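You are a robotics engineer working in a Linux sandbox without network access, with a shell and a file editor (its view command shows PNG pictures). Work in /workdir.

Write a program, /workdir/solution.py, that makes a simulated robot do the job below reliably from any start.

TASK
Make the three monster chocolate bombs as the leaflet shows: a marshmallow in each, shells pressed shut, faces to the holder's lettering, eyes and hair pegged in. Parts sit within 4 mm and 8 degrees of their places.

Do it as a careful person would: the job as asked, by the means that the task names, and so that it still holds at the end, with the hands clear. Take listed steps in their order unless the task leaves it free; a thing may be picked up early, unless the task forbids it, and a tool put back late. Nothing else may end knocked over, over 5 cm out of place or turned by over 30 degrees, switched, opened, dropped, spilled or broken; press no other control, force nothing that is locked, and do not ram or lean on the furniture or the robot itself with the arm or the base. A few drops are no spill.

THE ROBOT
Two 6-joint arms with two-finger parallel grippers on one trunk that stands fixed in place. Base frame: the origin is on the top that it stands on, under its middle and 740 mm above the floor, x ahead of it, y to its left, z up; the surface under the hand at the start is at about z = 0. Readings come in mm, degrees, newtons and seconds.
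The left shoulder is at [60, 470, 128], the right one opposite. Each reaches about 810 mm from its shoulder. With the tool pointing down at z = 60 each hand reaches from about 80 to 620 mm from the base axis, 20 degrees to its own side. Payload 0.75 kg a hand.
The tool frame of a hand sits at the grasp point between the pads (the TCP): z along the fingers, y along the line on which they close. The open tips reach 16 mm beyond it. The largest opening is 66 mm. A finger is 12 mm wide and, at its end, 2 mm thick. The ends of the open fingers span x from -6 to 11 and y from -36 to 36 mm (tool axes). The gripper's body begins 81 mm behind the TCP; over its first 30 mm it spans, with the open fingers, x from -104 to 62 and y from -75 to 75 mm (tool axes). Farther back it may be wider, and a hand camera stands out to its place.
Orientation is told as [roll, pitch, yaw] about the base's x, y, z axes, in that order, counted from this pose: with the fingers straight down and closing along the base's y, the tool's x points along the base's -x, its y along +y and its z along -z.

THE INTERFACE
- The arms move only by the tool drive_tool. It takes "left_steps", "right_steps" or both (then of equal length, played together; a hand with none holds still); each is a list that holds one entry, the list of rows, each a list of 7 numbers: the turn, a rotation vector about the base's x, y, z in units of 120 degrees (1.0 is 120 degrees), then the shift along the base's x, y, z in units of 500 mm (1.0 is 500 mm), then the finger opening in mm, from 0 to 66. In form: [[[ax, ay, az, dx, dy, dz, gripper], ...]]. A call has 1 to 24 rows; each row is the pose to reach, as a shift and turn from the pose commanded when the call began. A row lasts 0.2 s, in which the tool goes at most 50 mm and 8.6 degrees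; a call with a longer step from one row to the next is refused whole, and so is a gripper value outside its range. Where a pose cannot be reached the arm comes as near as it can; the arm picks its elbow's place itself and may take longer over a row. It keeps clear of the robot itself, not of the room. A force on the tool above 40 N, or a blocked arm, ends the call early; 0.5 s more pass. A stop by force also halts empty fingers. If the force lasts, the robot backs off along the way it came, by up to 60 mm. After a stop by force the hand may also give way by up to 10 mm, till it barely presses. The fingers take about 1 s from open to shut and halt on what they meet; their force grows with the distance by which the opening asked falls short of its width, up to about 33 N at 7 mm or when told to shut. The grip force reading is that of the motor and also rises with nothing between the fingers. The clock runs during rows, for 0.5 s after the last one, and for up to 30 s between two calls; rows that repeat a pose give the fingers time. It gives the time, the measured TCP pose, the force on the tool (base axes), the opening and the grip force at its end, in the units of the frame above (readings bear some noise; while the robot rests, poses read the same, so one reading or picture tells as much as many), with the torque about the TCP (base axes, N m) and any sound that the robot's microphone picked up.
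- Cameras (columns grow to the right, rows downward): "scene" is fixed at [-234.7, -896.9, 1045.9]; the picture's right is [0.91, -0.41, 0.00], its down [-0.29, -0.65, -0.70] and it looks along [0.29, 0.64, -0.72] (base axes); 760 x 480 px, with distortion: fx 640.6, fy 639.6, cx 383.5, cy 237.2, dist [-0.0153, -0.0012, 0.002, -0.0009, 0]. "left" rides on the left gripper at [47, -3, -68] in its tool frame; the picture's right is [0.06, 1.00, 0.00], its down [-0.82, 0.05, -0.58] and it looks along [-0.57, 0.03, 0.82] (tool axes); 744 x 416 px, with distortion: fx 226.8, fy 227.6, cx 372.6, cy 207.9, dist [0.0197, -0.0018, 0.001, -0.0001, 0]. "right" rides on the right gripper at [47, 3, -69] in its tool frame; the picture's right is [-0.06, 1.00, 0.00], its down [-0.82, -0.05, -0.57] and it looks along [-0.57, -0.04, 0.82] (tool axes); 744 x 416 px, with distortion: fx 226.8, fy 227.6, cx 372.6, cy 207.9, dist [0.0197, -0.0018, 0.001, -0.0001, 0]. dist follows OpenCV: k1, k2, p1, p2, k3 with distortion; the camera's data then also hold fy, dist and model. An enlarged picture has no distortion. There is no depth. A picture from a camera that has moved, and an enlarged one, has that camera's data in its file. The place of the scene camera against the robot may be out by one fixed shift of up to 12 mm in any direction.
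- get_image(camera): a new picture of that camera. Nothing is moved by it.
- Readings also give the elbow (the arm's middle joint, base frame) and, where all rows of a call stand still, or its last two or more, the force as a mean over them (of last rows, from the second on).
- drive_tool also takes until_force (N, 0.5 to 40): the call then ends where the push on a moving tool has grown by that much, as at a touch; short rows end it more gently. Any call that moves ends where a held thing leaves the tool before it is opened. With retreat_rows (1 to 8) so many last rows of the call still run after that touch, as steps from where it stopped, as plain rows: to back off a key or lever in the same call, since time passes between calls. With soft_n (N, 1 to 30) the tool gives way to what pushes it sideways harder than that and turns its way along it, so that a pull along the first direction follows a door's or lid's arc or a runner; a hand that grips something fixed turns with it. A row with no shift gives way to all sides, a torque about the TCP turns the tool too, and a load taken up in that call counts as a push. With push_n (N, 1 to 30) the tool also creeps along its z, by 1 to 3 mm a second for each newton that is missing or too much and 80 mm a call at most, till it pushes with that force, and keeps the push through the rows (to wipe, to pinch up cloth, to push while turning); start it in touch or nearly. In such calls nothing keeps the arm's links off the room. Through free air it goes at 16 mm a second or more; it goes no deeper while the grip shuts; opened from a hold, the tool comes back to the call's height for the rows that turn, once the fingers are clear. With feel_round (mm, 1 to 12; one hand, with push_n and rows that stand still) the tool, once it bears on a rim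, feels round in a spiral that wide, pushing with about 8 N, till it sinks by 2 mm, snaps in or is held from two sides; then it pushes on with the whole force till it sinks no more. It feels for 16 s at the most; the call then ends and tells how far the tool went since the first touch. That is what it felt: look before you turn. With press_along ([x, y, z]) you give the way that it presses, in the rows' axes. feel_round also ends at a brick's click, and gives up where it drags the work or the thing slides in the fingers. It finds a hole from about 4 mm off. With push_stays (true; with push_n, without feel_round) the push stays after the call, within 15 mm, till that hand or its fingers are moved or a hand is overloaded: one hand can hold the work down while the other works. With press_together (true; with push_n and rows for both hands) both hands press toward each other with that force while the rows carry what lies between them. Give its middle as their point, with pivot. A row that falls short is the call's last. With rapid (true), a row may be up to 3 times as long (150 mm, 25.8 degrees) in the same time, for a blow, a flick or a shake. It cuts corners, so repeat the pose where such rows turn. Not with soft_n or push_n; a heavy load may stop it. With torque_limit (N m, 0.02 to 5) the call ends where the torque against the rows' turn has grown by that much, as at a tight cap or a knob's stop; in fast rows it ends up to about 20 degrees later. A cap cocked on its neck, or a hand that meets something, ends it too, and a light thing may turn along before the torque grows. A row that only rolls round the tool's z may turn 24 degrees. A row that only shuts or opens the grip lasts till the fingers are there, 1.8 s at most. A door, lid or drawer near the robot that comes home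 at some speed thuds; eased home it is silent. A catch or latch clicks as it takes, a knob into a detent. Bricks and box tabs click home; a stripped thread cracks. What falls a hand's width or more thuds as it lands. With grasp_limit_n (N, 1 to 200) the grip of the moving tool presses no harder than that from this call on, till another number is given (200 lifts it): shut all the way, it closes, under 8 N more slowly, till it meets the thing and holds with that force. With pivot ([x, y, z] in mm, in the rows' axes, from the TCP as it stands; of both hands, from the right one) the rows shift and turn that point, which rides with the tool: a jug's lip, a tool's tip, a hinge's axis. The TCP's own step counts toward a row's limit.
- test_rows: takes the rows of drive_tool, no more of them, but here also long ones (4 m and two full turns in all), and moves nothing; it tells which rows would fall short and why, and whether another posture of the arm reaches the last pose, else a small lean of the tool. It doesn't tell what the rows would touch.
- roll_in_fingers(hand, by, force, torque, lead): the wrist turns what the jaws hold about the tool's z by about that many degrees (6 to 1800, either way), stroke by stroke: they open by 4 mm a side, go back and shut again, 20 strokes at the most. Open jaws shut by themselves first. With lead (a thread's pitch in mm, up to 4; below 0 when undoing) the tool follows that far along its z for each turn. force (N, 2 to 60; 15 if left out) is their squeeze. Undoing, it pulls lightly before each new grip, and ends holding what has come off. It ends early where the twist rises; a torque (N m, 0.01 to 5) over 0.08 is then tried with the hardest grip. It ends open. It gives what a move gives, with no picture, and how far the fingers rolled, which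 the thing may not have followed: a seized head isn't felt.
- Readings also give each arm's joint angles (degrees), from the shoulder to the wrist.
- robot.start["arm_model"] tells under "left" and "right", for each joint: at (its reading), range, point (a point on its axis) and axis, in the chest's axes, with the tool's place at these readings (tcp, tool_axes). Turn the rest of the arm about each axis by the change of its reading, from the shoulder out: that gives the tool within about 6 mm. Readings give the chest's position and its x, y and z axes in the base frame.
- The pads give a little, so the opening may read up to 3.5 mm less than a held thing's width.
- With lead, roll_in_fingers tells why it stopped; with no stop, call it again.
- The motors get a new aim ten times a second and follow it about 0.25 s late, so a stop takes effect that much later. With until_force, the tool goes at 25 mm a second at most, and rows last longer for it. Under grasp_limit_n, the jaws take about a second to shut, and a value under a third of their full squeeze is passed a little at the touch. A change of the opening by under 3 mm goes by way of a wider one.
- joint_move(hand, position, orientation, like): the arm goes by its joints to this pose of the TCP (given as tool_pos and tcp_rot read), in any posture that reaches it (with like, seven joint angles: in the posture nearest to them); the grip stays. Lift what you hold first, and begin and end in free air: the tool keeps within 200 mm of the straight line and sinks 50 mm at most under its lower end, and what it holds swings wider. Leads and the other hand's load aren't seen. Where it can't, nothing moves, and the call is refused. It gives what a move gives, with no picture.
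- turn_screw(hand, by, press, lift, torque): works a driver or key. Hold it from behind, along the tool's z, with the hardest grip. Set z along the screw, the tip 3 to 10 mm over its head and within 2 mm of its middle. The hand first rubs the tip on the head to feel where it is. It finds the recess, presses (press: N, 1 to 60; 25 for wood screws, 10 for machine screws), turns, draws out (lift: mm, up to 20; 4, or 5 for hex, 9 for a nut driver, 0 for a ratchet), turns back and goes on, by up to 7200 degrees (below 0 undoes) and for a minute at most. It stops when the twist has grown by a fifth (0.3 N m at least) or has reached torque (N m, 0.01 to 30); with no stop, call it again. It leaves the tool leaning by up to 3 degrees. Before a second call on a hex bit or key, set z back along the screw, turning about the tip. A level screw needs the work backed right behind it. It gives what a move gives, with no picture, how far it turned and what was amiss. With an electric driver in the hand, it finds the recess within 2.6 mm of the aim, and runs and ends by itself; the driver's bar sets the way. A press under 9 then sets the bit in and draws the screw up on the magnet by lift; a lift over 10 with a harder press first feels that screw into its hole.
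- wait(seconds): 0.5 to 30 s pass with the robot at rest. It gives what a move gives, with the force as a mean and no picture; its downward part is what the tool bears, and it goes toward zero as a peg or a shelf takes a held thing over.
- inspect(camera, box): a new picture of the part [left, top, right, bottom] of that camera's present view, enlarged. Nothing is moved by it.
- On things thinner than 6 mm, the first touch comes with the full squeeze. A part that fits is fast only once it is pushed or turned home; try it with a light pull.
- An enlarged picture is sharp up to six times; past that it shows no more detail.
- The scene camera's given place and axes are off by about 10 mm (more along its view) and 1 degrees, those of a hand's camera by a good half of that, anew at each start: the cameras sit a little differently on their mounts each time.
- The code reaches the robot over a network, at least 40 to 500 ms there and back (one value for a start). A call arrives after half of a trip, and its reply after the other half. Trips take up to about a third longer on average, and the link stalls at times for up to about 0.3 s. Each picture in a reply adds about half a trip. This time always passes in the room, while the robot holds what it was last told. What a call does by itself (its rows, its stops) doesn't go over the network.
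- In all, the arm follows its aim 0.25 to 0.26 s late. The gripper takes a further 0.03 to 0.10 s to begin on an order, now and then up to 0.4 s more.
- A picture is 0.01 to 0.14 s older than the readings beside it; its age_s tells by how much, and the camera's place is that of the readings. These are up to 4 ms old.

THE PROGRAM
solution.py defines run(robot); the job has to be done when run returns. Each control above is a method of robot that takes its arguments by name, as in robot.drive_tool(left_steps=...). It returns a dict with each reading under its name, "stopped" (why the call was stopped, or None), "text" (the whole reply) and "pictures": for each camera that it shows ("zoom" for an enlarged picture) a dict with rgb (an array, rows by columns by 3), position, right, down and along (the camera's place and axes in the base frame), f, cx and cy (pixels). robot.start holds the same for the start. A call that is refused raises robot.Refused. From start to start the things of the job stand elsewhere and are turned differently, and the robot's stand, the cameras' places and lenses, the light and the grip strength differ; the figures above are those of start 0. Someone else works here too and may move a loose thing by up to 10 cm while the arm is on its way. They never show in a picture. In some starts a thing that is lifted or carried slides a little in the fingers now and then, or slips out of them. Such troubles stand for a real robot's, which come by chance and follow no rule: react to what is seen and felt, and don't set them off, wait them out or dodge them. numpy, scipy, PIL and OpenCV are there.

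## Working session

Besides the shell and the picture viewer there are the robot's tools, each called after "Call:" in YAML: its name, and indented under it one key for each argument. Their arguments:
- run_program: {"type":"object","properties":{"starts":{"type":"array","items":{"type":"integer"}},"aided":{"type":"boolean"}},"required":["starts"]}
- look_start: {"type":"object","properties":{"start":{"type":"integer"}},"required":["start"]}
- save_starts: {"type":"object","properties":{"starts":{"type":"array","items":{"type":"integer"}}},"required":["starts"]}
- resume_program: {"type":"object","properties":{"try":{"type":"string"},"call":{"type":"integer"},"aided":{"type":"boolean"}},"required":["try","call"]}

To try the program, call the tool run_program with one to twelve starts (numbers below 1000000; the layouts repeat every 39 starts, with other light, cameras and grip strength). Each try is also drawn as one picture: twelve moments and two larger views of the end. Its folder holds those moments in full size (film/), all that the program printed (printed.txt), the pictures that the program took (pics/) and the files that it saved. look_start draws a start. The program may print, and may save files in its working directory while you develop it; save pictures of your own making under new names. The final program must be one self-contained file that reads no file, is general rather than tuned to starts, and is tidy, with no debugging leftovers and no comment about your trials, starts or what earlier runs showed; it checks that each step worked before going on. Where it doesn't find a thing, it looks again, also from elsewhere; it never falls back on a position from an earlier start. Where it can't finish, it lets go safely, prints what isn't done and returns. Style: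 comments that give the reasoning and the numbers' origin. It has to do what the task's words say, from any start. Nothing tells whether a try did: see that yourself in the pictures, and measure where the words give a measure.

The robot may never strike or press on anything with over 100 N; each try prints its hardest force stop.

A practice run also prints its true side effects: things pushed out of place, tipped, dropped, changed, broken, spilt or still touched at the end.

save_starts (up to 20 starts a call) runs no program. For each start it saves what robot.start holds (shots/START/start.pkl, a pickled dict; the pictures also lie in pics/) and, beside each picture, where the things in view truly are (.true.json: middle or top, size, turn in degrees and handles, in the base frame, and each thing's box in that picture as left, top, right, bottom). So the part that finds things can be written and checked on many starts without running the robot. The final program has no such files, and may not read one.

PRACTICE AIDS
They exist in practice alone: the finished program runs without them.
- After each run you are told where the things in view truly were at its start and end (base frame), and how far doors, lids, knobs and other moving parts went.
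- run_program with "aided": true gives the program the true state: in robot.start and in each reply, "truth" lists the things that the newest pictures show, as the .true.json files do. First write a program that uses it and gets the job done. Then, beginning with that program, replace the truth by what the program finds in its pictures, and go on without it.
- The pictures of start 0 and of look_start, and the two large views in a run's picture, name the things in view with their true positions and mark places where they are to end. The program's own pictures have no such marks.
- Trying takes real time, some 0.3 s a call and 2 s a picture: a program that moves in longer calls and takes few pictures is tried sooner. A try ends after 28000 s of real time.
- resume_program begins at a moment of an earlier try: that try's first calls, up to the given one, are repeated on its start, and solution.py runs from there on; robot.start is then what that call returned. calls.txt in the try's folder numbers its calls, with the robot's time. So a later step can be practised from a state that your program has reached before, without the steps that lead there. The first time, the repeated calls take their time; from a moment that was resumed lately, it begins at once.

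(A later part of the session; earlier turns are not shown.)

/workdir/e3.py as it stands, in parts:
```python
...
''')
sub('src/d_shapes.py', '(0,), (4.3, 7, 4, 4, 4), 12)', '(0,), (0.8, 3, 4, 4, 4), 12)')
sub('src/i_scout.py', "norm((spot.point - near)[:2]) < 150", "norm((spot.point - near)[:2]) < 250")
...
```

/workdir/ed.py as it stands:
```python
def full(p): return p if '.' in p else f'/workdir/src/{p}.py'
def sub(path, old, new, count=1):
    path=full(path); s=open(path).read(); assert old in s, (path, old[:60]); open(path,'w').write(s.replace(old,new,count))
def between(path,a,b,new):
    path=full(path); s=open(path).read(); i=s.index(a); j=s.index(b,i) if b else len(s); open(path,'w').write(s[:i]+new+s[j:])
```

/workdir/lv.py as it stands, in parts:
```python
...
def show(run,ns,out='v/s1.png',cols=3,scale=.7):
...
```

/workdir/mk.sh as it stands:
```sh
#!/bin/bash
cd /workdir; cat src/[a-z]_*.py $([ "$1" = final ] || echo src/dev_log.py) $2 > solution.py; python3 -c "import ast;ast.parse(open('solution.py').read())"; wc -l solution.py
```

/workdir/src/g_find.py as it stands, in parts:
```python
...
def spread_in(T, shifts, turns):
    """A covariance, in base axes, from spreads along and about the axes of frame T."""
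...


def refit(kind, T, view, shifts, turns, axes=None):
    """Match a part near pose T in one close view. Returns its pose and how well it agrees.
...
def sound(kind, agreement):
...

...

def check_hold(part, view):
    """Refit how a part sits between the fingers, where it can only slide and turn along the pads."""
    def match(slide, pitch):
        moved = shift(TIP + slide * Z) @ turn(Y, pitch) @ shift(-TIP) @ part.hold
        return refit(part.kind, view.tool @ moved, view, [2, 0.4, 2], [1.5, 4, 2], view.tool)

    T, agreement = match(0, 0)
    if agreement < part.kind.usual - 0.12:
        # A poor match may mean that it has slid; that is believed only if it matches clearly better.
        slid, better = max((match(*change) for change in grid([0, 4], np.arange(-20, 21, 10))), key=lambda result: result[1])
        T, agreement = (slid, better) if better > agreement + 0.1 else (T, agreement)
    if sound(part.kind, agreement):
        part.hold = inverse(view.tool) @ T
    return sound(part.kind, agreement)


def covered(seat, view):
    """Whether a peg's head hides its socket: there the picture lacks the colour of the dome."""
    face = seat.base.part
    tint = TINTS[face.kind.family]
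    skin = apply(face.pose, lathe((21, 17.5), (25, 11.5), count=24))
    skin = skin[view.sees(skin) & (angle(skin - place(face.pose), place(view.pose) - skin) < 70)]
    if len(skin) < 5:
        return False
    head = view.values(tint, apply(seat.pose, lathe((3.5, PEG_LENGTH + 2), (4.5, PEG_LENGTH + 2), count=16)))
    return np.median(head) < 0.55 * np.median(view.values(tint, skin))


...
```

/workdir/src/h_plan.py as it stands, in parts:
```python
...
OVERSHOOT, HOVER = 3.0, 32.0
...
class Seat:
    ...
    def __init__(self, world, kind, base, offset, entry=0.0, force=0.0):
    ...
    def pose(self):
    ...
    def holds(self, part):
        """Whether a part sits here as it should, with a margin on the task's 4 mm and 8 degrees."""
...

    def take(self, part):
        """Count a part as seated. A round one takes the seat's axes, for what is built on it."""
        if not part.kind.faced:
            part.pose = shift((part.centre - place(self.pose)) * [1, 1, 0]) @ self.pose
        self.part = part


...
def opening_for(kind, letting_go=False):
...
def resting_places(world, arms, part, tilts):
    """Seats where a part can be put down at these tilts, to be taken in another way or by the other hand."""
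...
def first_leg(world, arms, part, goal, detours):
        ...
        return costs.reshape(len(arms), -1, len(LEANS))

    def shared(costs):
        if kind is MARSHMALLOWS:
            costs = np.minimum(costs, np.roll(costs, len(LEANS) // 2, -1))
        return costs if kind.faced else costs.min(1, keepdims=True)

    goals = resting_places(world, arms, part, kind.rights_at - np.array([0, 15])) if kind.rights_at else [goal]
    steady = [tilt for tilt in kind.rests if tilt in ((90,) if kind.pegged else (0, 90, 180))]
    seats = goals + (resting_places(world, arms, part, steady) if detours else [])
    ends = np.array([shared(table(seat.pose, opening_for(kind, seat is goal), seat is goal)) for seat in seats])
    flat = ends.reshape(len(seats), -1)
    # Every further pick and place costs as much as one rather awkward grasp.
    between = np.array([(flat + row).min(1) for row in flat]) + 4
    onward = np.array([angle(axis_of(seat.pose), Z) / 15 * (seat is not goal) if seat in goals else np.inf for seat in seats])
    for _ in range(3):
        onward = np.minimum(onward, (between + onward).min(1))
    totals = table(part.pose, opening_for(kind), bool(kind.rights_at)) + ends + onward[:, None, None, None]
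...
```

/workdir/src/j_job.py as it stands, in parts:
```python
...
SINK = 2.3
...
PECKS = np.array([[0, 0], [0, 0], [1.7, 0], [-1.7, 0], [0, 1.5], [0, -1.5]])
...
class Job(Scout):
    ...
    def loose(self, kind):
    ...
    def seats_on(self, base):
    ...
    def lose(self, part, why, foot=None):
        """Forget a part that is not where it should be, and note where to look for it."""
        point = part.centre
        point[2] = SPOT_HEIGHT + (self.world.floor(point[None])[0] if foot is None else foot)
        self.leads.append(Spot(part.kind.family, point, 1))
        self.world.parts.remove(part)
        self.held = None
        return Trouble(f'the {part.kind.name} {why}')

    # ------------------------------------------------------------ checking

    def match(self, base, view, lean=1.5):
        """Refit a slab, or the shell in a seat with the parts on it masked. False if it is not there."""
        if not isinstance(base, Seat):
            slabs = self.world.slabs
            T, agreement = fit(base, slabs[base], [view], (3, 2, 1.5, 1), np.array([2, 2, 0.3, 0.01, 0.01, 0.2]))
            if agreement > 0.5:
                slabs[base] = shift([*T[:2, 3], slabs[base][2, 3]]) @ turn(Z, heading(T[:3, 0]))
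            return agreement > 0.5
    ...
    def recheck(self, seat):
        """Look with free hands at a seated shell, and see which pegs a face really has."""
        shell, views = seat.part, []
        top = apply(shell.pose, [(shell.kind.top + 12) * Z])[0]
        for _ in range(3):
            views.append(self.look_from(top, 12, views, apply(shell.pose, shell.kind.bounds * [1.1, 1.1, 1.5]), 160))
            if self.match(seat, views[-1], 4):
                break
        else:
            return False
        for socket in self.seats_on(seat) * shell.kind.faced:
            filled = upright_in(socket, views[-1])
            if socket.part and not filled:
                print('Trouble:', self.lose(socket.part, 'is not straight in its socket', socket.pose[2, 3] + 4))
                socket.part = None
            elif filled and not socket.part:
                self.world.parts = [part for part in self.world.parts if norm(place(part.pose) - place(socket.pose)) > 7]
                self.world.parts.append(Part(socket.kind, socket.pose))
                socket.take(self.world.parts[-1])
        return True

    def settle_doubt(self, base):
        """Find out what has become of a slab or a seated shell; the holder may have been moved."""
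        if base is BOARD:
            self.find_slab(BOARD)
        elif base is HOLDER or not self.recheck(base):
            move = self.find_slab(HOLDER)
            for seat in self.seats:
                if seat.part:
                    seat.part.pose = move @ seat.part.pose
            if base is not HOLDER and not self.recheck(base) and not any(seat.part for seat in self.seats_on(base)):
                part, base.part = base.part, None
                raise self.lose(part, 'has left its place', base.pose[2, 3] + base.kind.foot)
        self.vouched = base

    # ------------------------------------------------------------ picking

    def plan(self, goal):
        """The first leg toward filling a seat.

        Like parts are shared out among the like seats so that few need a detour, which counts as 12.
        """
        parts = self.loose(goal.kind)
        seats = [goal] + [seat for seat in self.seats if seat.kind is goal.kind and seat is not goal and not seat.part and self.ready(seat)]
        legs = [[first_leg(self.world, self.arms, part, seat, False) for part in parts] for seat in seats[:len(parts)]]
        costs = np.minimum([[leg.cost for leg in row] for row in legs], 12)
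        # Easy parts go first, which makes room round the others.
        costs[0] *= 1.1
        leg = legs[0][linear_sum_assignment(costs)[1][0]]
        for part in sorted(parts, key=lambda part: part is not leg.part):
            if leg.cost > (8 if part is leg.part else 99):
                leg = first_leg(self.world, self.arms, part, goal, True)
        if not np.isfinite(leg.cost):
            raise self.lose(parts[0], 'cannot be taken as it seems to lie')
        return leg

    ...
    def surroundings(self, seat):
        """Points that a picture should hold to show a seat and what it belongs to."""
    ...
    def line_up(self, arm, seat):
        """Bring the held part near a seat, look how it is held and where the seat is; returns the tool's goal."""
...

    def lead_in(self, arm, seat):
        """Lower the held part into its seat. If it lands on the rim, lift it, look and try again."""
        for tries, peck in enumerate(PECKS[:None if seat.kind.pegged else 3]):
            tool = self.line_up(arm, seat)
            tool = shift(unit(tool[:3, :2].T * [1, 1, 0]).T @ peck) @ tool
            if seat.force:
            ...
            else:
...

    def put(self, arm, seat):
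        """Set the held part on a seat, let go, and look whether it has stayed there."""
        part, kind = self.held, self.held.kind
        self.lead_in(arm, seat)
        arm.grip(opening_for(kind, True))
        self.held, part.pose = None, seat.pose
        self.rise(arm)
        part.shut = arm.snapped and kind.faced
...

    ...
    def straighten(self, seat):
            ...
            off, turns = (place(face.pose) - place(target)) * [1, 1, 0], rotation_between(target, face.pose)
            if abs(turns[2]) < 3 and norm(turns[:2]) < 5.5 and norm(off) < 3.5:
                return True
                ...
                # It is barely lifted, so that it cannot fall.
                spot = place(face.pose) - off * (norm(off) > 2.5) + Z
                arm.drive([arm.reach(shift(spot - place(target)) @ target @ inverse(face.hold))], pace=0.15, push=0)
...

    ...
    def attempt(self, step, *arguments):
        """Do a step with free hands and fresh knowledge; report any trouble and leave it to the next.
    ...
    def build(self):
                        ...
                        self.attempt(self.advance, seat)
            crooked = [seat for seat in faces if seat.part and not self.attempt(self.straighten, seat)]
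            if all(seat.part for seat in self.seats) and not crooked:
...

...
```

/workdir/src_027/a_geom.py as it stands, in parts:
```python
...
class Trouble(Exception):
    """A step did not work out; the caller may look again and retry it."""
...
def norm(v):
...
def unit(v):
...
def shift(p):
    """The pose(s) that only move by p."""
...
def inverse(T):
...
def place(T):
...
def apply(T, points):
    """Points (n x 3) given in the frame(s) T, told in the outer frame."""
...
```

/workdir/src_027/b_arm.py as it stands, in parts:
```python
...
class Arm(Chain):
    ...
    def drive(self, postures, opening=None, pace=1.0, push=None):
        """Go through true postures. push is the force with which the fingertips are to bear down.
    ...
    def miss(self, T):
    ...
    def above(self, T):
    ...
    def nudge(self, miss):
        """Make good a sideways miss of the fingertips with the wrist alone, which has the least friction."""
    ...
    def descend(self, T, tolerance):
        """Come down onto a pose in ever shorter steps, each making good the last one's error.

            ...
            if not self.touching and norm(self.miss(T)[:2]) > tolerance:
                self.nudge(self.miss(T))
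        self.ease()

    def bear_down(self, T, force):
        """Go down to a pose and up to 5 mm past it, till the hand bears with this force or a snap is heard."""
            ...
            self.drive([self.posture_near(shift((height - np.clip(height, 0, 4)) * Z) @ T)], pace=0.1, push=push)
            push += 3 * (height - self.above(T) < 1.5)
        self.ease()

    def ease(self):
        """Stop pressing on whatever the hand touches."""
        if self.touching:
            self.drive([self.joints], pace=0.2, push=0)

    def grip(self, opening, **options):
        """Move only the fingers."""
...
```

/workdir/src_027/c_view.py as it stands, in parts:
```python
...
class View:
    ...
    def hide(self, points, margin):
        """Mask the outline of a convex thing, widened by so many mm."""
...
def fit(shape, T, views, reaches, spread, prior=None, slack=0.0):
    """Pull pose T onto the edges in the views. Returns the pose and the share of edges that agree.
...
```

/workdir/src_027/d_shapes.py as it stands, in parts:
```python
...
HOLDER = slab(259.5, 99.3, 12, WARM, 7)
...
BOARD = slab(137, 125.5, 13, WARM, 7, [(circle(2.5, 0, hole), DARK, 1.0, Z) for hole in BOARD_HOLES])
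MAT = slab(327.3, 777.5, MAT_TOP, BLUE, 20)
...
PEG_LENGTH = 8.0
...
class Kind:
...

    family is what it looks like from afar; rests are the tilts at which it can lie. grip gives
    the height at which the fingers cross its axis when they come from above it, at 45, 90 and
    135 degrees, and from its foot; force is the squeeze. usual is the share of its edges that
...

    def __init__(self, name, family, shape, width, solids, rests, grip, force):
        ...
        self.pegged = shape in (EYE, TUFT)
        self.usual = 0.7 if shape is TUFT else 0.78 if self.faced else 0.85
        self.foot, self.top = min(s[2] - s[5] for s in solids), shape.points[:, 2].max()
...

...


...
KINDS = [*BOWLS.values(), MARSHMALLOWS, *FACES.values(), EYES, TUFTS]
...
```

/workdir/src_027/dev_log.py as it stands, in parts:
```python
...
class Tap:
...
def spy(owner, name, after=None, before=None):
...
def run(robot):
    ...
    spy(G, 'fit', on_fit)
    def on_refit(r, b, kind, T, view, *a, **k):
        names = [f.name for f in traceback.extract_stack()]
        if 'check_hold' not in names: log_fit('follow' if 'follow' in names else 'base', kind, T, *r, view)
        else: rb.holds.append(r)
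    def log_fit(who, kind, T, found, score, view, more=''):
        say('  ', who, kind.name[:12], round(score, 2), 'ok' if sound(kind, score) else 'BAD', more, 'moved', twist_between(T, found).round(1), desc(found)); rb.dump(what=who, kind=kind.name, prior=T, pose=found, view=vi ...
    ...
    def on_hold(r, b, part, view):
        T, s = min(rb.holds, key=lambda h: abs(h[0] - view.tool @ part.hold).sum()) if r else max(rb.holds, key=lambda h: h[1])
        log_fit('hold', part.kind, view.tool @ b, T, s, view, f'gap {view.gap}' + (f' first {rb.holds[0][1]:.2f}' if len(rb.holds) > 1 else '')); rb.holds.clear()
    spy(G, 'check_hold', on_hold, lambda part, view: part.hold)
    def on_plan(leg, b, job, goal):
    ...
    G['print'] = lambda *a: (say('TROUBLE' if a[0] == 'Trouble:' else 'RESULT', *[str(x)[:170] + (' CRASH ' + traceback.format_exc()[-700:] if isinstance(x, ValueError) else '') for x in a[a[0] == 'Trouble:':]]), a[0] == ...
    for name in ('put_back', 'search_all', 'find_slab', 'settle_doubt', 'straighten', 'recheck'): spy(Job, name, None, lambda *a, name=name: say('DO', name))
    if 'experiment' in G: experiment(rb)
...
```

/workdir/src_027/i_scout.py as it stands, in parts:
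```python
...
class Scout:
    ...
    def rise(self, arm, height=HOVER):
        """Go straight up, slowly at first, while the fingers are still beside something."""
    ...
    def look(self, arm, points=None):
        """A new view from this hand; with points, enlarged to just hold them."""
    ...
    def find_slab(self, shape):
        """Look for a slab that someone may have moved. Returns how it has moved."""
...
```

```bash
cd /workdir && cp -r src src_028 && cat > e1.py <<'E'
from ed import *
between('g_find','def check_hold','def covered','''def check_hold(part, view):
    """Refit how a part sits between the fingers, where it can only slide and turn along the pads."""
    kind, before, slim = part.kind, view.tool @ part.hold, part.kind.width < 30
    spreads = ([1.5, 0.4, 1.5], [1.5, 1.5, 2]) if slim else ([2, 0.4, 2], [1.5, 4, 2])
    T, agreement = max(refit(kind, before, view, *spreads, view.tool),
                       fit(kind.shape, before, [view], (2, 1.5, 1, 0.7), spread_in(view.tool, *spreads)), key=lambda result: result[1])
    # A slim part's size tells its distance only to 2 mm, so within that the pick knew better.
    old, new = apply(np.array([before, T]), [kind.middle])[:, 0]
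    sight = unit(new - place(view.pose))
    if sound(kind, agreement):
        part.hold = inverse(view.tool) @ shift(slim * np.clip((old - new) @ sight, -2, 2) * sight) @ T
    return sound(kind, agreement)


''')
between('j_job','    def lead_in','    def put(self','''    def lifts_bomb(self, arm, seat):
        """Raise a peg by less than a paper case is deep, and see whether the bomb comes with it."""
        face, before = seat.base.part, arm.tip
        self.rise(arm, 11)
        view = self.look(arm, self.surroundings(seat))
        view.hide(apply(view.tool @ self.held.hold, seat.kind.shape.points), 1)
        stays, comes = (refit(face.kind, shift(share * (arm.tip - before)) @ face.pose, view, [2, 2, 1], [3, 3, 4])[1] for share in (0, 1))
        return comes > stays

    def lead_in(self, arm, seat):
        """Lower the held part into its seat. If it lands on the rim, lift it, look and try again."""
        part = self.held
        for tries, peck in enumerate(PECKS[:None if seat.kind.pegged else 3]):
            tool = self.line_up(arm, seat)
            tool = shift(unit(tool[:3, :2].T * [1, 1, 0]).T @ peck) @ tool
            if seat.force:
                arm.descend(shift((seat.entry + 2) * Z) @ tool, 0.7)
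                arm.bear_down(tool, seat.force)
            else:
                arm.descend(tool, 1.0)
            # Heights are good to 2 mm, seldom worse; a peg on the rim stands 8 mm too high.
            height, stalled = arm.above(tool), arm.pose
            if arm.snapped or height < (2.5 if seat.kind.pegged and not tries else 4.2 + SINK * seat.kind.faced):
                return
            if seat.kind.pegged and isinstance(seat.base, Seat) and self.lifts_bomb(arm, seat):
                arm.bear_down(stalled, seat.force)
                return
            if seat.kind.pegged and height > 4.2:
                # What the height lacks of those 8 mm is an error in depth, which the picture could not show.
                sight = place(arm.mount) - apply(part.hold, [part.kind.middle])[0]
                part.hold = shift(np.clip(0.8 * (PEG_LENGTH - height) / (tool[2, :3] @ unit(sight)), -2.5, 2.5) * unit(sight)) @ part.hold
            self.rise(arm, HOVER - (arm.above(stalled)))
        self.world.mishaps.append(tool)
        self.doubted = None if seat.base is MAT else seat.base
        raise Trouble(f'the {seat.kind.name} does not go in')

''')
sub('j_job','HOVER - (arm.above(stalled))','HOVER - arm.above(stalled)')
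sub('j_job','''        self.lead_in(arm, seat)
        arm.grip(opening_for(kind, True))''','''        self.lead_in(arm, seat)
        # Any spring left in the joints would push the part aside as the fingers open.
        arm.ease()
        arm.grip(opening_for(kind, True))''')
sub('b_arm','''        """Stop pressing on whatever the hand touches."""
        if self.touching:
            self.drive([self.joints], pace=0.2, push=0)''','''        """Stop pressing on whatever the hand touches."""
        self.drive([self.joints], pace=0.2, push=0)''')
sub('b_arm','''                self.nudge(self.miss(T))
        self.ease()''','''                self.nudge(self.miss(T))
        if self.touching:
            self.ease()''')
sub('b_arm','''            push += 3 * (height - self.above(T) < 1.5)
        self.ease()''','''            push += 3 * (height - self.above(T) < 1.5)
        if self.touching:
            self.ease()''')
between('j_job','    def settle_doubt','    # ------------------------------------------------------------ picking','''    def find_holder(self):
        """Someone may have moved the holder, and with it all that it carries."""
        move = self.find_slab(HOLDER)
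        for seat in self.seats:
            if seat.part:
                seat.part.pose = move @ seat.part.pose

    def settle_doubt(self, base):
        """Find out what has become of a slab or a seated shell."""
        if base is BOARD:
            self.find_slab(BOARD)
        elif base is HOLDER:
            self.find_holder()
        elif not self.recheck(base):
            self.find_holder()
            if not self.recheck(base):
                if any(seat.part for seat in self.seats_on(base)):
                    raise Trouble(f'the {base.kind.name} is not seen in its place')
                part, base.part = base.part, None
                raise self.lose(part, 'has left its place', base.pose[2, 3] + base.kind.foot)
        self.vouched = base

''')
sub('j_job','''        parts = self.loose(goal.kind)
        seats = [goal] +''','''        parts = self.loose(goal.kind)
        # Whatever lies in the seat must be moved first: to sit better, or out of the way.
        for part in [part for kind in KINDS for part in self.loose(kind) if goal.blocked_by(part)][:1]:
            parts = [part]
            if part.kind.stands_for is not goal.kind:
                goal = resting_places(self.world, self.arms, part, [0])[0]
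        seats = [goal] +''')
sub('h_plan','''    def take(self, part):''','''    def blocked_by(self, part):
        return norm(part.centre - apply(self.pose, [self.kind.middle])[0]) < 0.4 * (part.kind.width + self.kind.width)

    def take(self, part):''')
sub('j_job','''            if abs(turns[2]) < 3 and norm(turns[:2]) < 5.5 and norm(off) < 3.5:''','''            # A case centres its bomb to 2.2 mm, which is better than the two arms agree; only a gross offset tells.
            off = off * (norm(off) > 6)
            if abs(turns[2]) < 3 and norm(turns[:2]) < 5.5 and not off.any():''')
sub('j_job','place(face.pose) - off * (norm(off) > 2.5) + Z','place(face.pose) - off + Z')
sub('j_job','''            crooked = [seat for seat in faces''','''            self.attempt(self.find_holder)
            crooked = [seat for seat in faces''')
E
python3 e1.py; grep -n "resting_places" src/*.py
```

```text
src/h_plan.py:93:def resting_places(world, arms, part, tilts):
src/h_plan.py:138:    goals = resting_places(world, arms, part, kind.rights_at - np.array([0, 15])) if kind.rights_at else [goal]
src/h_plan.py:140:    seats = goals + (resting_places(world, arms, part, steady) if detours else [])
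src/j_job.py:130:                goal = resting_places(self.world, self.arms, part, [0])[0]
```

```bash
cd /workdir && cat > e1.py <<'E'
from ed import *
between('j_job','''                # What the height lacks''','''            self.rise(arm, HOVER -''','''                # What the height lacks of those 8 mm is mostly an error in depth, which the picture could not show.
                sight = unit(place(arm.mount) - apply(part.hold, [part.kind.middle])[0])
                steep = tool[2, :3] @ sight
                part.hold = shift(np.clip(PEG_LENGTH - height, -3, 3) * steep / (steep**2 + 0.25) * sight) @ part.hold
''')
between('j_job','''            if not self.recheck(base):
                if any''','''        self.vouched = base''','''            if not self.recheck(base):
                raise self.vacate(base, 'has left its place')
''')
sub('j_job','''    # ------------------------------------------------------------ checking
''','''    def vacate(self, seat, why):
        """Count a seated part as lost, and all that was built on it."""
        for above in self.seats_on(seat):
            if above.part:
                self.vacate(above, why)
        part, seat.part = seat.part, None
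        return self.lose(part, why, seat.pose[2, 3] + (4 if part.kind.pegged else part.kind.foot))

    # ------------------------------------------------------------ checking
''')
sub('j_job','''                print('Trouble:', self.lose(socket.part, 'is not straight in its socket', socket.pose[2, 3] + 4))
                socket.part = None
''','''                print('Trouble:', self.vacate(socket, 'is not straight in its socket'))
''')
sub('j_job','resting_places(self.world, self.arms, part, [0])[0]','resting_places(self.world, self.arms, part, part.kind.steady)[0]')
sub('h_plan','''    steady = [tilt for tilt in kind.rests if tilt in ((90,) if kind.pegged else (0, 90, 180))]
''','')
sub('h_plan','part, steady) if','part, kind.steady) if')
sub('d_shapes','''        self.usual = 0.7''','''        self.steady = [tilt for tilt in rests if tilt in ((90,) if self.pegged else (0, 90, 180))]
        self.usual = 0.7''')
sub('d_shapes','rests are the tilts at which it can lie. grip gives\n    the height','rests are the tilts at which it can lie, steady those\n    at which it may be put down. grip gives the height')
between('dev_log','    def on_refit','    def log_fit','''    def on_refit(r, b, kind, T, view, *a, **k):
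        names = [f.name for f in traceback.extract_stack()]
        if 'check_hold' not in names: log_fit('follow' if 'follow' in names else 'hang' if 'lifts_bomb' in names else 'base', kind, T, *r, view)
        else: rb.holds.append(r)
''')
between('dev_log','        T, s = min(rb.holds','    spy(G, \'check_hold\'','''        log_fit('hold', part.kind, view.tool @ b, view.tool @ part.hold, max(rb.fit, rb.holds[0][1]), view, f'gap {view.gap}'); rb.holds.clear()
''')
sub('dev_log',"'straighten', 'recheck')","'straighten', 'recheck', 'lifts_bomb')")
E
python3 e1.py; sed -n '/^class Kind/,/def __init__/p' src/d_shapes.py; ./mk.sh; python3 -c "import solution"
```

```text
class Kind:
    """What the program knows of one sort of part.

    family is what it looks like from afar; rests are the tilts at which it can lie, steady those
    at which it may be put down. grip gives the height at which the fingers cross its axis when they come from above it, at 45, 90 and
    135 degrees, and from its foot; force is the squeeze. usual is the share of its edges that
    agree in a sound match.
    """

    def __init__(self, name, family, shape, width, solids, rests, grip, force):
2237 solution.py
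```

```bash
cd /workdir && python3 - <<'E'
from ed import *
between('d_shapes','    family is what it looks like from afar','    """\n\n    def __init__(self, name','''    family is what it looks like from afar; rests are the tilts at which it can lie, steady those
    at which it may be put down. grip gives the height at which the fingers cross its axis when
    they come from above it, at 45, 90 and 135 degrees, and from its foot; force is the squeeze.
    usual is the share of its edges that agree in a sound match.
''')
E
./mk.sh
```

```text
2237 solution.py
```

Call:
run_program:
  starts: [15,11,17,19,20,22,25,26]
  aided: true

```text
start 15: the program ran to its end; ended at 1174 s after 640 calls; force stops 0; side effects: none; picture: runs/029_start15/film.png
truly, at the start (base frame, mm): case holder middle [290.0, 8.0, 26.0], turned -90.0 degrees; green bottom shell middle [216.0, 288.0, 24.0], turned -122.0 degrees; large marshmallow middle [202.0, -83.0, 22.0], turned 112.0 degrees; pegged candy eye middle [413.0, -307.0, 21.0], turned -175.0 degrees; pegged candy eye middle [337.0, -411.0, 9.0], turned -147.0 degrees; hair tuft middle [475.0, -308.0, 12.0], turned -46.0 degrees; orange bottom shell middle [203.0, 198.0, 24.0], turned -62.0 degrees; large marshmallow middle [436.0, -144.0, 22.0], turned 93.0 degrees; pegged candy eye middle [382.0, -376.0, 21.0], turned 124.0 degrees; pegged candy eye middle [170.0, 31.0, 21.0], turned -145.0 degrees; hair tuft middle [455.0, -110.0, 24.0], turned 69.0 degrees; purple bottom shell middle [399.0, -12.0, 24.0], turned -131.0 degrees; large marshmallow middle [268.0, -400.0, 11.0], turned 1.0 degrees; pegged candy eye middle [188.0, -341.0, 21.0], turned 28.0 degrees; pegged candy eye middle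 [463.0, -260.0, 21.0], turned -83.0 degrees; hair tuft middle [156.0, -29.0, 24.0], turned 29.0 degrees
truly, at the end (base frame, mm): case holder middle [290.0, 8.0, 26.0], turned -90.0 degrees; green bottom shell middle [291.0, 92.0, 38.0], turned -120.0 degrees; pegged candy eye middle [285.0, 16.0, 78.0], turned -130.0 degrees; pegged candy eye middle [285.0, -68.0, 78.0], turned -90.0 degrees; hair tuft middle [303.0, -77.0, 81.0], turned -42.0 degrees; orange bottom shell middle [289.0, 7.0, 38.0], turned -59.0 degrees; pegged candy eye middle [286.0, -87.0, 78.0], turned 96.0 degrees; pegged candy eye middle [287.0, 83.0, 78.0], turned -122.0 degrees; hair tuft middle [303.0, 6.0, 81.0], turned -9.0 degrees; purple bottom shell middle [290.0, -77.0, 38.0], turned -129.0 degrees; pegged candy eye middle [287.0, 101.0, 78.0], turned -37.0 degrees; pegged candy eye middle [286.0, -3.0, 78.0], turned -69.0 degrees; hair tuft middle [305.0, 92.0, 81.0], turned 37.0 degrees; green face shell middle [291.0, 92.0, 60.0], turned -90.0 degrees; orange face shell middle [289.0, 7.0, 60.0], turned -89.0 degrees; purple face shell middle [290.0, -77.0, 60.0], turned -87.0 degrees
All three bombs are made.
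VERDICT off (2.1, 'tuft') tilt 0 yaws [0, 1, 2] unseen 3 troubles 0

start 11: the program ran to its end; ended at 1081 s after 600 calls; force stops 0; side effects: none; picture: runs/029_start11/film.png
truly, at the start (base frame, mm): case holder middle [356.0, 3.0, 26.0], turned 70.0 degrees; large marshmallow middle [211.0, -149.0, 22.0], turned 87.0 degrees; pegged candy eye middle [400.0, -367.0, 21.0], turned -124.0 degrees; pegged candy eye middle [290.0, -427.0, 7.0], turned 175.0 degrees; hair tuft middle [401.0, -296.0, 24.0], turned -93.0 degrees; orange bottom shell middle [193.0, -5.0, 24.0], turned 13.0 degrees; large marshmallow middle [153.0, -285.0, 22.0], turned -147.0 degrees; pegged candy eye middle [366.0, -270.0, 21.0], turned 64.0 degrees; pegged candy eye middle [126.0, -161.0, 9.0], turned -88.0 degrees; hair tuft middle [357.0, -340.0, 24.0], turned 115.0 degrees; purple bottom shell middle [268.0, 389.0, 24.0], turned 21.0 degrees; large marshmallow middle [404.0, -169.0, 22.0], turned -60.0 degrees; pegged candy eye middle [408.0, -250.0, 21.0], turned -167.0 degrees; pegged candy eye middle [178.0, -337.0, 21.0], turned 89.0 degrees; hair tuft middle [318.0, -341.0, 24.0], turned -138.0 degrees; green face shell middle [418.0, 348.0, 29.0], turned -88.0 degrees
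truly, at the end (base frame, mm): case holder middle [356.0, 3.0, 26.0], turned 70.0 degrees; green bottom shell middle [327.0, -79.0, 38.0], turned -43.0 degrees; pegged candy eye middle [328.0, -89.0, 78.0], turned -90.0 degrees; pegged candy eye middle [385.0, 71.0, 78.0], turned -122.0 degrees; hair tuft middle [372.0, 86.0, 81.0], turned 157.0 degrees; orange bottom shell middle [357.0, 3.0, 38.0], turned 12.0 degrees; pegged candy eye middle [334.0, -71.0, 78.0], turned -18.0 degrees; pegged candy eye middle [358.0, -7.0, 78.0], turned 18.0 degrees; hair tuft middle [315.0, -75.0, 81.0], turned 14.0 degrees; purple bottom shell middle [384.0, 82.0, 38.0], turned 24.0 degrees; pegged candy eye middle [391.0, 89.0, 78.0], turned 147.0 degrees; pegged candy eye middle [364.0, 11.0, 78.0], turned -35.0 degrees; hair tuft middle [345.0, 8.0, 81.0], turned 138.0 degrees; green face shell middle [327.0, -79.0, 60.0], turned 70.0 degrees; orange face shell middle [357.0, 3.0, 60.0], turned 71.0 degrees; purple face shell middle [384.0, 82.0, 60.0], turned 72.0 degrees
All three bombs are made.
VERDICT off (2.7, 'tuft') tilt 0 yaws [2, 1, 1] unseen 3 troubles 0

start 17: the program ran to its end; ended at 1227 s after 713 calls; force stops 0; side effects: none; picture: runs/029_start17/film.png
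truly, at the start (base frame, mm): case holder middle [312.0, 16.0, 26.0], turned -78.0 degrees; green bottom shell middle [106.0, 163.0, 12.0], turned 0.0 degrees; large marshmallow middle [263.0, -153.0, 22.0], turned -129.0 degrees; pegged candy eye middle [174.0, -89.0, 21.0], turned -23.0 degrees; pegged candy eye middle [122.0, 87.0, 9.0], turned 49.0 degrees; hair tuft middle [234.0, -323.0, 24.0], turned -68.0 degrees; orange bottom shell middle [432.0, 314.0, 24.0], turned -4.0 degrees; large marshmallow middle [189.0, -126.0, 22.0], turned -138.0 degrees; pegged candy eye middle [372.0, -281.0, 21.0], turned 33.0 degrees; pegged candy eye middle [317.0, -150.0, 21.0], turned 140.0 degrees; hair tuft middle [421.0, -265.0, 24.0], turned -141.0 degrees; purple bottom shell middle [183.0, -8.0, 24.0], turned 11.0 degrees; large marshmallow middle [169.0, -333.0, 22.0], turned -164.0 degrees; pegged candy eye middle [279.0, -332.0, 21.0], turned 14.0 degrees; pegged candy eye middle [399.0, -323.0, 21.0], turned -38.0 degrees; hair tuft middle [121.0, -239.0, 12.0], turned -141.0 degrees
truly, at the end (base frame, mm): case holder middle [312.0, 16.0, 26.0], turned -78.0 degrees; green bottom shell middle [294.0, 100.0, 38.0], turned 1.0 degrees; pegged candy eye middle [292.0, 91.0, 78.0], turned 3.0 degrees; pegged candy eye middle [288.0, 109.0, 78.0], turned -160.0 degrees; hair tuft middle [341.0, -66.0, 81.0], turned -139.0 degrees; orange bottom shell middle [311.0, 14.0, 38.0], turned 0.0 degrees; pegged candy eye middle [322.0, -60.0, 78.0], turned 32.0 degrees; pegged candy eye middle [309.0, 4.0, 78.0], turned 118.0 degrees; hair tuft middle [324.0, 18.0, 81.0], turned -180.0 degrees; purple bottom shell middle [328.0, -68.0, 38.0], turned 9.0 degrees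; pegged candy eye middle [326.0, -79.0, 78.0], turned 9.0 degrees; pegged candy eye middle [305.0, 23.0, 78.0], turned -9.0 degrees; hair tuft middle [307.0, 103.0, 81.0], turned 132.0 degrees; green face shell middle [294.0, 100.0, 60.0], turned -78.0 degrees; orange face shell middle [311.0, 14.0, 60.0], turned -77.0 degrees; purple face shell middle [328.0, -68.0, 60.0], turned -78.0 degrees
All three bombs are made.
VERDICT off (85.8, 'marsh') tilt 0 yaws [-1, 1, 0] unseen 0 troubles 1

start 19: the program ran to its end; ended at 1408 s after 723 calls; force stops 0; side effects: none; picture: runs/029_start19/film.png
truly, at the start (base frame, mm): case holder middle [290.0, 8.0, 26.0], turned -90.0 degrees; green bottom shell middle [183.0, 32.0, 24.0], turned 125.0 degrees; large marshmallow middle [179.0, -30.0, 22.0], turned -91.0 degrees; pegged candy eye middle [375.0, -78.0, 21.0], turned 8.0 degrees; pegged candy eye middle [441.0, -303.0, 21.0], turned -54.0 degrees; hair tuft middle [392.0, -315.0, 24.0], turned -33.0 degrees; orange bottom shell middle [124.0, 214.0, 18.0], turned 168.0 degrees; large marshmallow middle [301.0, -401.0, 11.0], turned 0.0 degrees; pegged candy eye middle [216.0, -141.0, 21.0], turned -166.0 degrees; pegged candy eye middle [464.0, -243.0, 21.0], turned 34.0 degrees; hair tuft middle [252.0, -331.0, 24.0], turned -50.0 degrees; purple bottom shell middle [390.0, 377.0, 24.0], turned -85.0 degrees; large marshmallow middle [489.0, -317.0, 10.0], turned 37.0 degrees; pegged candy eye middle [392.0, 17.0, 21.0], turned -137.0 degrees; pegged candy eye middle [126.0, -281.0, 9.0], turned 76.0 degrees; hair tuft middle [430.0, -240.0, 24.0], turned -26.0 degrees
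truly, at the end (base frame, mm): case holder middle [290.0, 9.0, 26.0], turned -90.0 degrees; green bottom shell middle [290.0, 94.0, 38.0], turned 127.0 degrees; pegged candy eye middle [285.0, -67.0, 78.0], turned -37.0 degrees; pegged candy eye middle [285.0, -85.0, 78.0], turned -53.0 degrees; hair tuft middle [304.0, 95.0, 81.0], turned 3.0 degrees; orange bottom shell middle [289.0, 8.0, 38.0], turned 168.0 degrees; pegged candy eye middle [285.0, 18.0, 78.0], turned -149.0 degrees; pegged candy eye middle [285.0, -1.0, 78.0], turned 159.0 degrees; hair tuft middle [302.0, -76.0, 81.0], turned -2.0 degrees; purple bottom shell middle [289.0, -76.0, 38.0], turned 11.0 degrees; pegged candy eye middle [286.0, 104.0, 78.0], turned 169.0 degrees; pegged candy eye middle [286.0, 85.0, 78.0], turned -9.0 degrees; hair tuft middle [303.0, 9.0, 81.0], turned -13.0 degrees; green face shell middle [290.0, 94.0, 60.0], turned -88.0 degrees; orange face shell middle [289.0, 8.0, 60.0], turned -91.0 degrees; purple face shell middle [289.0, -76.0, 60.0], turned -91.0 degrees
All three bombs are made.
VERDICT off (172.0, 'marsh') tilt 0 yaws [1, 1, 0] unseen 0 troubles 6

start 20: the program ran to its end; ended at 614 s after 335 calls; force stops 0; side effects: none; picture: runs/029_start20/film.png
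truly, at the start (base frame, mm): case holder middle [290.0, 8.0, 26.0], turned -90.0 degrees; green bottom shell middle [408.0, 89.0, 24.0], turned -30.0 degrees; large marshmallow middle [227.0, -323.0, 22.0], turned -115.0 degrees; pegged candy eye middle [317.0, -438.0, 9.0], turned 19.0 degrees; pegged candy eye middle [146.0, -320.0, 21.0], turned -4.0 degrees; hair tuft middle [488.0, -327.0, 12.0], turned -46.0 degrees; orange bottom shell middle [421.0, -81.0, 24.0], turned -155.0 degrees; large marshmallow middle [201.0, -41.0, 22.0], turned 10.0 degrees; pegged candy eye middle [431.0, -286.0, 21.0], turned -96.0 degrees; pegged candy eye middle [389.0, -239.0, 21.0], turned 32.0 degrees; hair tuft middle [227.0, -362.0, 24.0], turned 14.0 degrees; purple bottom shell middle [123.0, 114.0, 18.0], turned -158.0 degrees; large marshmallow middle [394.0, -336.0, 22.0], turned -139.0 degrees; pegged candy eye middle [180.0, -344.0, 21.0], turned 135.0 degrees; pegged candy eye middle [179.0, -167.0, 21.0], turned -39.0 degrees; hair tuft middle [155.0, -111.0, 24.0], turned 132.0 degrees
truly, at the end (base frame, mm): case holder middle [290.0, 8.0, 26.0], turned -90.0 degrees; green bottom shell middle [291.0, 94.0, 38.0], turned -33.0 degrees; pegged candy eye middle [317.0, -438.0, 9.0], turned 19.0 degrees; pegged candy eye middle [146.0, -320.0, 21.0], turned -4.0 degrees; hair tuft middle [488.0, -327.0, 12.0], turned -46.0 degrees; orange bottom shell middle [290.0, 9.0, 38.0], turned -147.0 degrees; pegged candy eye middle [431.0, -286.0, 21.0], turned -96.0 degrees; pegged candy eye middle [389.0, -239.0, 21.0], turned 32.0 degrees; purple bottom shell middle [290.0, -76.0, 38.0], turned -86.0 degrees; large marshmallow middle [289.0, -77.0, 45.0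], turned -134.0 degrees; pegged candy eye middle [180.0, -344.0, 21.0], turned 135.0 degrees; hair tuft middle [155.0, -111.0, 24.0], turned 132.0 degrees; green face shell middle [291.0, 94.0, 60.0], turned -90.0 degrees; orange face shell middle [290.0, 9.0, 60.0], turned -92.0 degrees; purple face shell middle [113.0, 349.0, 23.0], turned 129.0 degrees; bomb board middle [300.0, 8.0, 13.0], turned -90.0 degrees
CRASH nd s.troubles < 10, 'dev limit'
           ^^^^^^^^^^^^^^^^^^^^^^^^^^^^^^
AssertionError: dev limit

VERDICT off (361.3, 'eye') tilt 0 yaws [76, 76, 76] unseen 0 troubles 10

start 22: the program ran to its end; ended at 1152 s after 573 calls; force stops 0; side effects: none; picture: runs/029_start22/film.png
truly, at the start (base frame, mm): case holder middle [290.0, 8.0, 26.0], turned -90.0 degrees; green bottom shell middle [436.0, -80.0, 24.0], turned 174.0 degrees; large marshmallow middle [445.0, -198.0, 22.0], turned 37.0 degrees; pegged candy eye middle [445.0, -329.0, 21.0], turned 149.0 degrees; pegged candy eye middle [432.0, -294.0, 21.0], turned 14.0 degrees; hair tuft middle [360.0, -319.0, 24.0], turned 75.0 degrees; orange bottom shell middle [254.0, 409.0, 18.0], turned 93.0 degrees; large marshmallow middle [487.0, -252.0, 10.0], turned 106.0 degrees; pegged candy eye middle [387.0, -218.0, 21.0], turned 117.0 degrees; pegged candy eye middle [117.0, -122.0, 9.0], turned 81.0 degrees; hair tuft middle [116.0, -11.0, 12.0], turned -131.0 degrees; purple bottom shell middle [402.0, 32.0, 24.0], turned -38.0 degrees; large marshmallow middle [437.0, -381.0, 22.0], turned -128.0 degrees; pegged candy eye middle [200.0, -145.0, 21.0], turned -93.0 degrees; pegged candy eye middle [173.0, -346.0, 21.0], turned -156.0 degrees; hair tuft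 middle [212.0, -313.0, 24.0], turned -64.0 degrees
truly, at the end (base frame, mm): case holder middle [290.0, 8.0, 26.0], turned -90.0 degrees; green bottom shell middle [290.0, 92.0, 38.0], turned -170.0 degrees; pegged candy eye middle [286.0, -3.0, 78.0], turned -26.0 degrees; pegged candy eye middle [286.0, 16.0, 78.0], turned 51.0 degrees; hair tuft middle [303.0, -77.0, 81.0], turned 148.0 degrees; orange bottom shell middle [290.0, 7.0, 38.0], turned 53.0 degrees; pegged candy eye middle [285.0, -68.0, 78.0], turned 102.0 degrees; pegged candy eye middle [285.0, 101.0, 78.0], turned 81.0 degrees; hair tuft middle [303.0, 92.0, 81.0], turned -73.0 degrees; purple bottom shell middle [290.0, -77.0, 38.0], turned -77.0 degrees; pegged candy eye middle [286.0, -87.0, 78.0], turned 176.0 degrees; pegged candy eye middle [286.0, 82.0, 78.0], turned 116.0 degrees; hair tuft middle [304.0, 5.0, 81.0], turned 34.0 degrees; green face shell middle [290.0, 92.0, 60.0], turned -88.0 degrees; orange face shell middle [290.0, 7.0, 60.0], turned -93.0 degrees; purple face shell middle [290.0, -77.0, 60.0], turned -88.0 degrees
All three bombs are made.
VERDICT off (3.1, 'tuft') tilt 0 yaws [2, -2, 2] unseen 3 troubles 0

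start 25: the program ran to its end; ended at 1193 s after 704 calls; force stops 0; side effects: none; picture: runs/029_start25/film.png
truly, at the start (base frame, mm): case holder middle [290.0, 8.0, 26.0], turned -90.0 degrees; green bottom shell middle [107.0, 232.0, 12.0], turned -11.0 degrees; large marshmallow middle [147.0, -134.0, 22.0], turned 23.0 degrees; pegged candy eye middle [371.0, -136.0, 21.0], turned -162.0 degrees; pegged candy eye middle [374.0, -417.0, 9.0], turned -92.0 degrees; hair tuft middle [361.0, -291.0, 24.0], turned -137.0 degrees; orange bottom shell middle [400.0, -24.0, 24.0], turned 131.0 degrees; large marshmallow middle [240.0, -367.0, 22.0], turned 56.0 degrees; pegged candy eye middle [175.0, -209.0, 21.0], turned -110.0 degrees; pegged candy eye middle [436.0, -139.0, 21.0], turned -134.0 degrees; hair tuft middle [377.0, -336.0, 24.0], turned -122.0 degrees; purple bottom shell middle [464.0, 277.0, 24.0], turned -22.0 degrees; large marshmallow middle [159.0, -266.0, 22.0], turned -104.0 degrees; pegged candy eye middle [388.0, 69.0, 21.0], turned -157.0 degrees; pegged candy eye middle [213.0, -21.0, 21.0], turned -167.0 degrees; hair tuft middle [451.0, -307.0, 24.0], turned 31.0 degrees
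truly, at the end (base frame, mm): case holder middle [290.0, 8.0, 26.0], turned -90.0 degrees; green bottom shell middle [290.0, 95.0, 38.0], turned -5.0 degrees; pegged candy eye middle [286.0, -3.0, 78.0], turned -180.0 degrees; pegged candy eye middle [284.0, -67.0, 78.0], turned 134.0 degrees; hair tuft middle [303.0, 6.0, 81.0], turned -128.0 degrees; orange bottom shell middle [290.0, 6.0, 38.0], turned 133.0 degrees; pegged candy eye middle [284.0, -86.0, 78.0], turned -115.0 degrees; pegged candy eye middle [285.0, 15.0, 78.0], turned 173.0 degrees; hair tuft middle [304.0, 95.0, 81.0], turned 0.0 degrees; purple bottom shell middle [288.0, -77.0, 38.0], turned -127.0 degrees; pegged candy eye middle [286.0, 85.0, 78.0], turned -86.0 degrees; pegged candy eye middle [286.0, 104.0, 78.0], turned -165.0 degrees; hair tuft middle [302.0, -77.0, 81.0], turned -74.0 degrees; green face shell middle [290.0, 95.0, 60.0], turned -90.0 degrees; orange face shell middle [290.0, 6.0, 60.0], turned -89.0 degrees; purple face shell middle [288.0, -77.0, 60.0], turned -91.0 degrees
All three bombs are made.
VERDICT off (2.6, 'eye') tilt 0 yaws [1, 2, -1] unseen 3 troubles 1

start 26: the program ran to its end; ended at 1431 s after 652 calls; force stops 0; side effects: none; picture: runs/029_start26/film.png
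truly, at the start (base frame, mm): case holder middle [290.0, 8.0, 26.0], turned -90.0 degrees; green bottom shell middle [364.0, 389.0, 24.0], turned 81.0 degrees; large marshmallow middle [393.0, 3.0, 22.0], turned -22.0 degrees; pegged candy eye middle [123.0, 79.0, 9.0], turned -90.0 degrees; pegged candy eye middle [369.0, -314.0, 21.0], turned -139.0 degrees; hair tuft middle [434.0, 28.0, 24.0], turned 159.0 degrees; orange bottom shell middle [105.0, 228.0, 12.0], turned -137.0 degrees; large marshmallow middle [204.0, -377.0, 22.0], turned 176.0 degrees; pegged candy eye middle [430.0, -33.0, 21.0], turned -156.0 degrees; pegged candy eye middle [427.0, -102.0, 21.0], turned 114.0 degrees; hair tuft middle [224.0, -156.0, 19.0], turned -1.0 degrees; purple bottom shell middle [364.0, 238.0, 24.0], turned 4.0 degrees; large marshmallow middle [445.0, -328.0, 22.0], turned 42.0 degrees; pegged candy eye middle [288.0, -147.0, 21.0], turned 165.0 degrees; pegged candy eye middle [412.0, -147.0, 21.0], turned -151.0 degrees; hair tuft middle [109.0, -199.0, 12.0], turned 80.0 degrees
truly, at the end (base frame, mm): case holder middle [290.0, 8.0, 26.0], turned -90.0 degrees; green bottom shell middle [289.0, 94.0, 38.0], turned 83.0 degrees; pegged candy eye middle [285.0, 85.0, 78.0], turned -17.0 degrees; pegged candy eye middle [286.0, -3.0, 78.0], turned 173.0 degrees; hair tuft middle [303.0, 94.0, 81.0], turned -9.0 degrees; orange bottom shell middle [290.0, 7.0, 38.0], turned -142.0 degrees; pegged candy eye middle [285.0, 104.0, 78.0], turned -161.0 degrees; pegged candy eye middle [287.0, 17.0, 78.0], turned 132.0 degrees; hair tuft middle [304.0, -75.0, 81.0], turned 10.0 degrees; purple bottom shell middle [290.0, -75.0, 38.0], turned -13.0 degrees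; pegged candy eye middle [287.0, -66.0, 78.0], turned -110.0 degrees; pegged candy eye middle [287.0, -85.0, 78.0], turned 123.0 degrees; hair tuft middle [303.0, 7.0, 81.0], turned 77.0 degrees; green face shell middle [289.0, 94.0, 60.0], turned -91.0 degrees; orange face shell middle [290.0, 7.0, 60.0], turned -91.0 degrees; purple face shell middle [290.0, -75.0, 60.0], turned -91.0 degrees
All three bombs are made.
VERDICT off (2.2, 'tuft') tilt 0 yaws [-1, -1, 1] unseen 3 troubles 1
```

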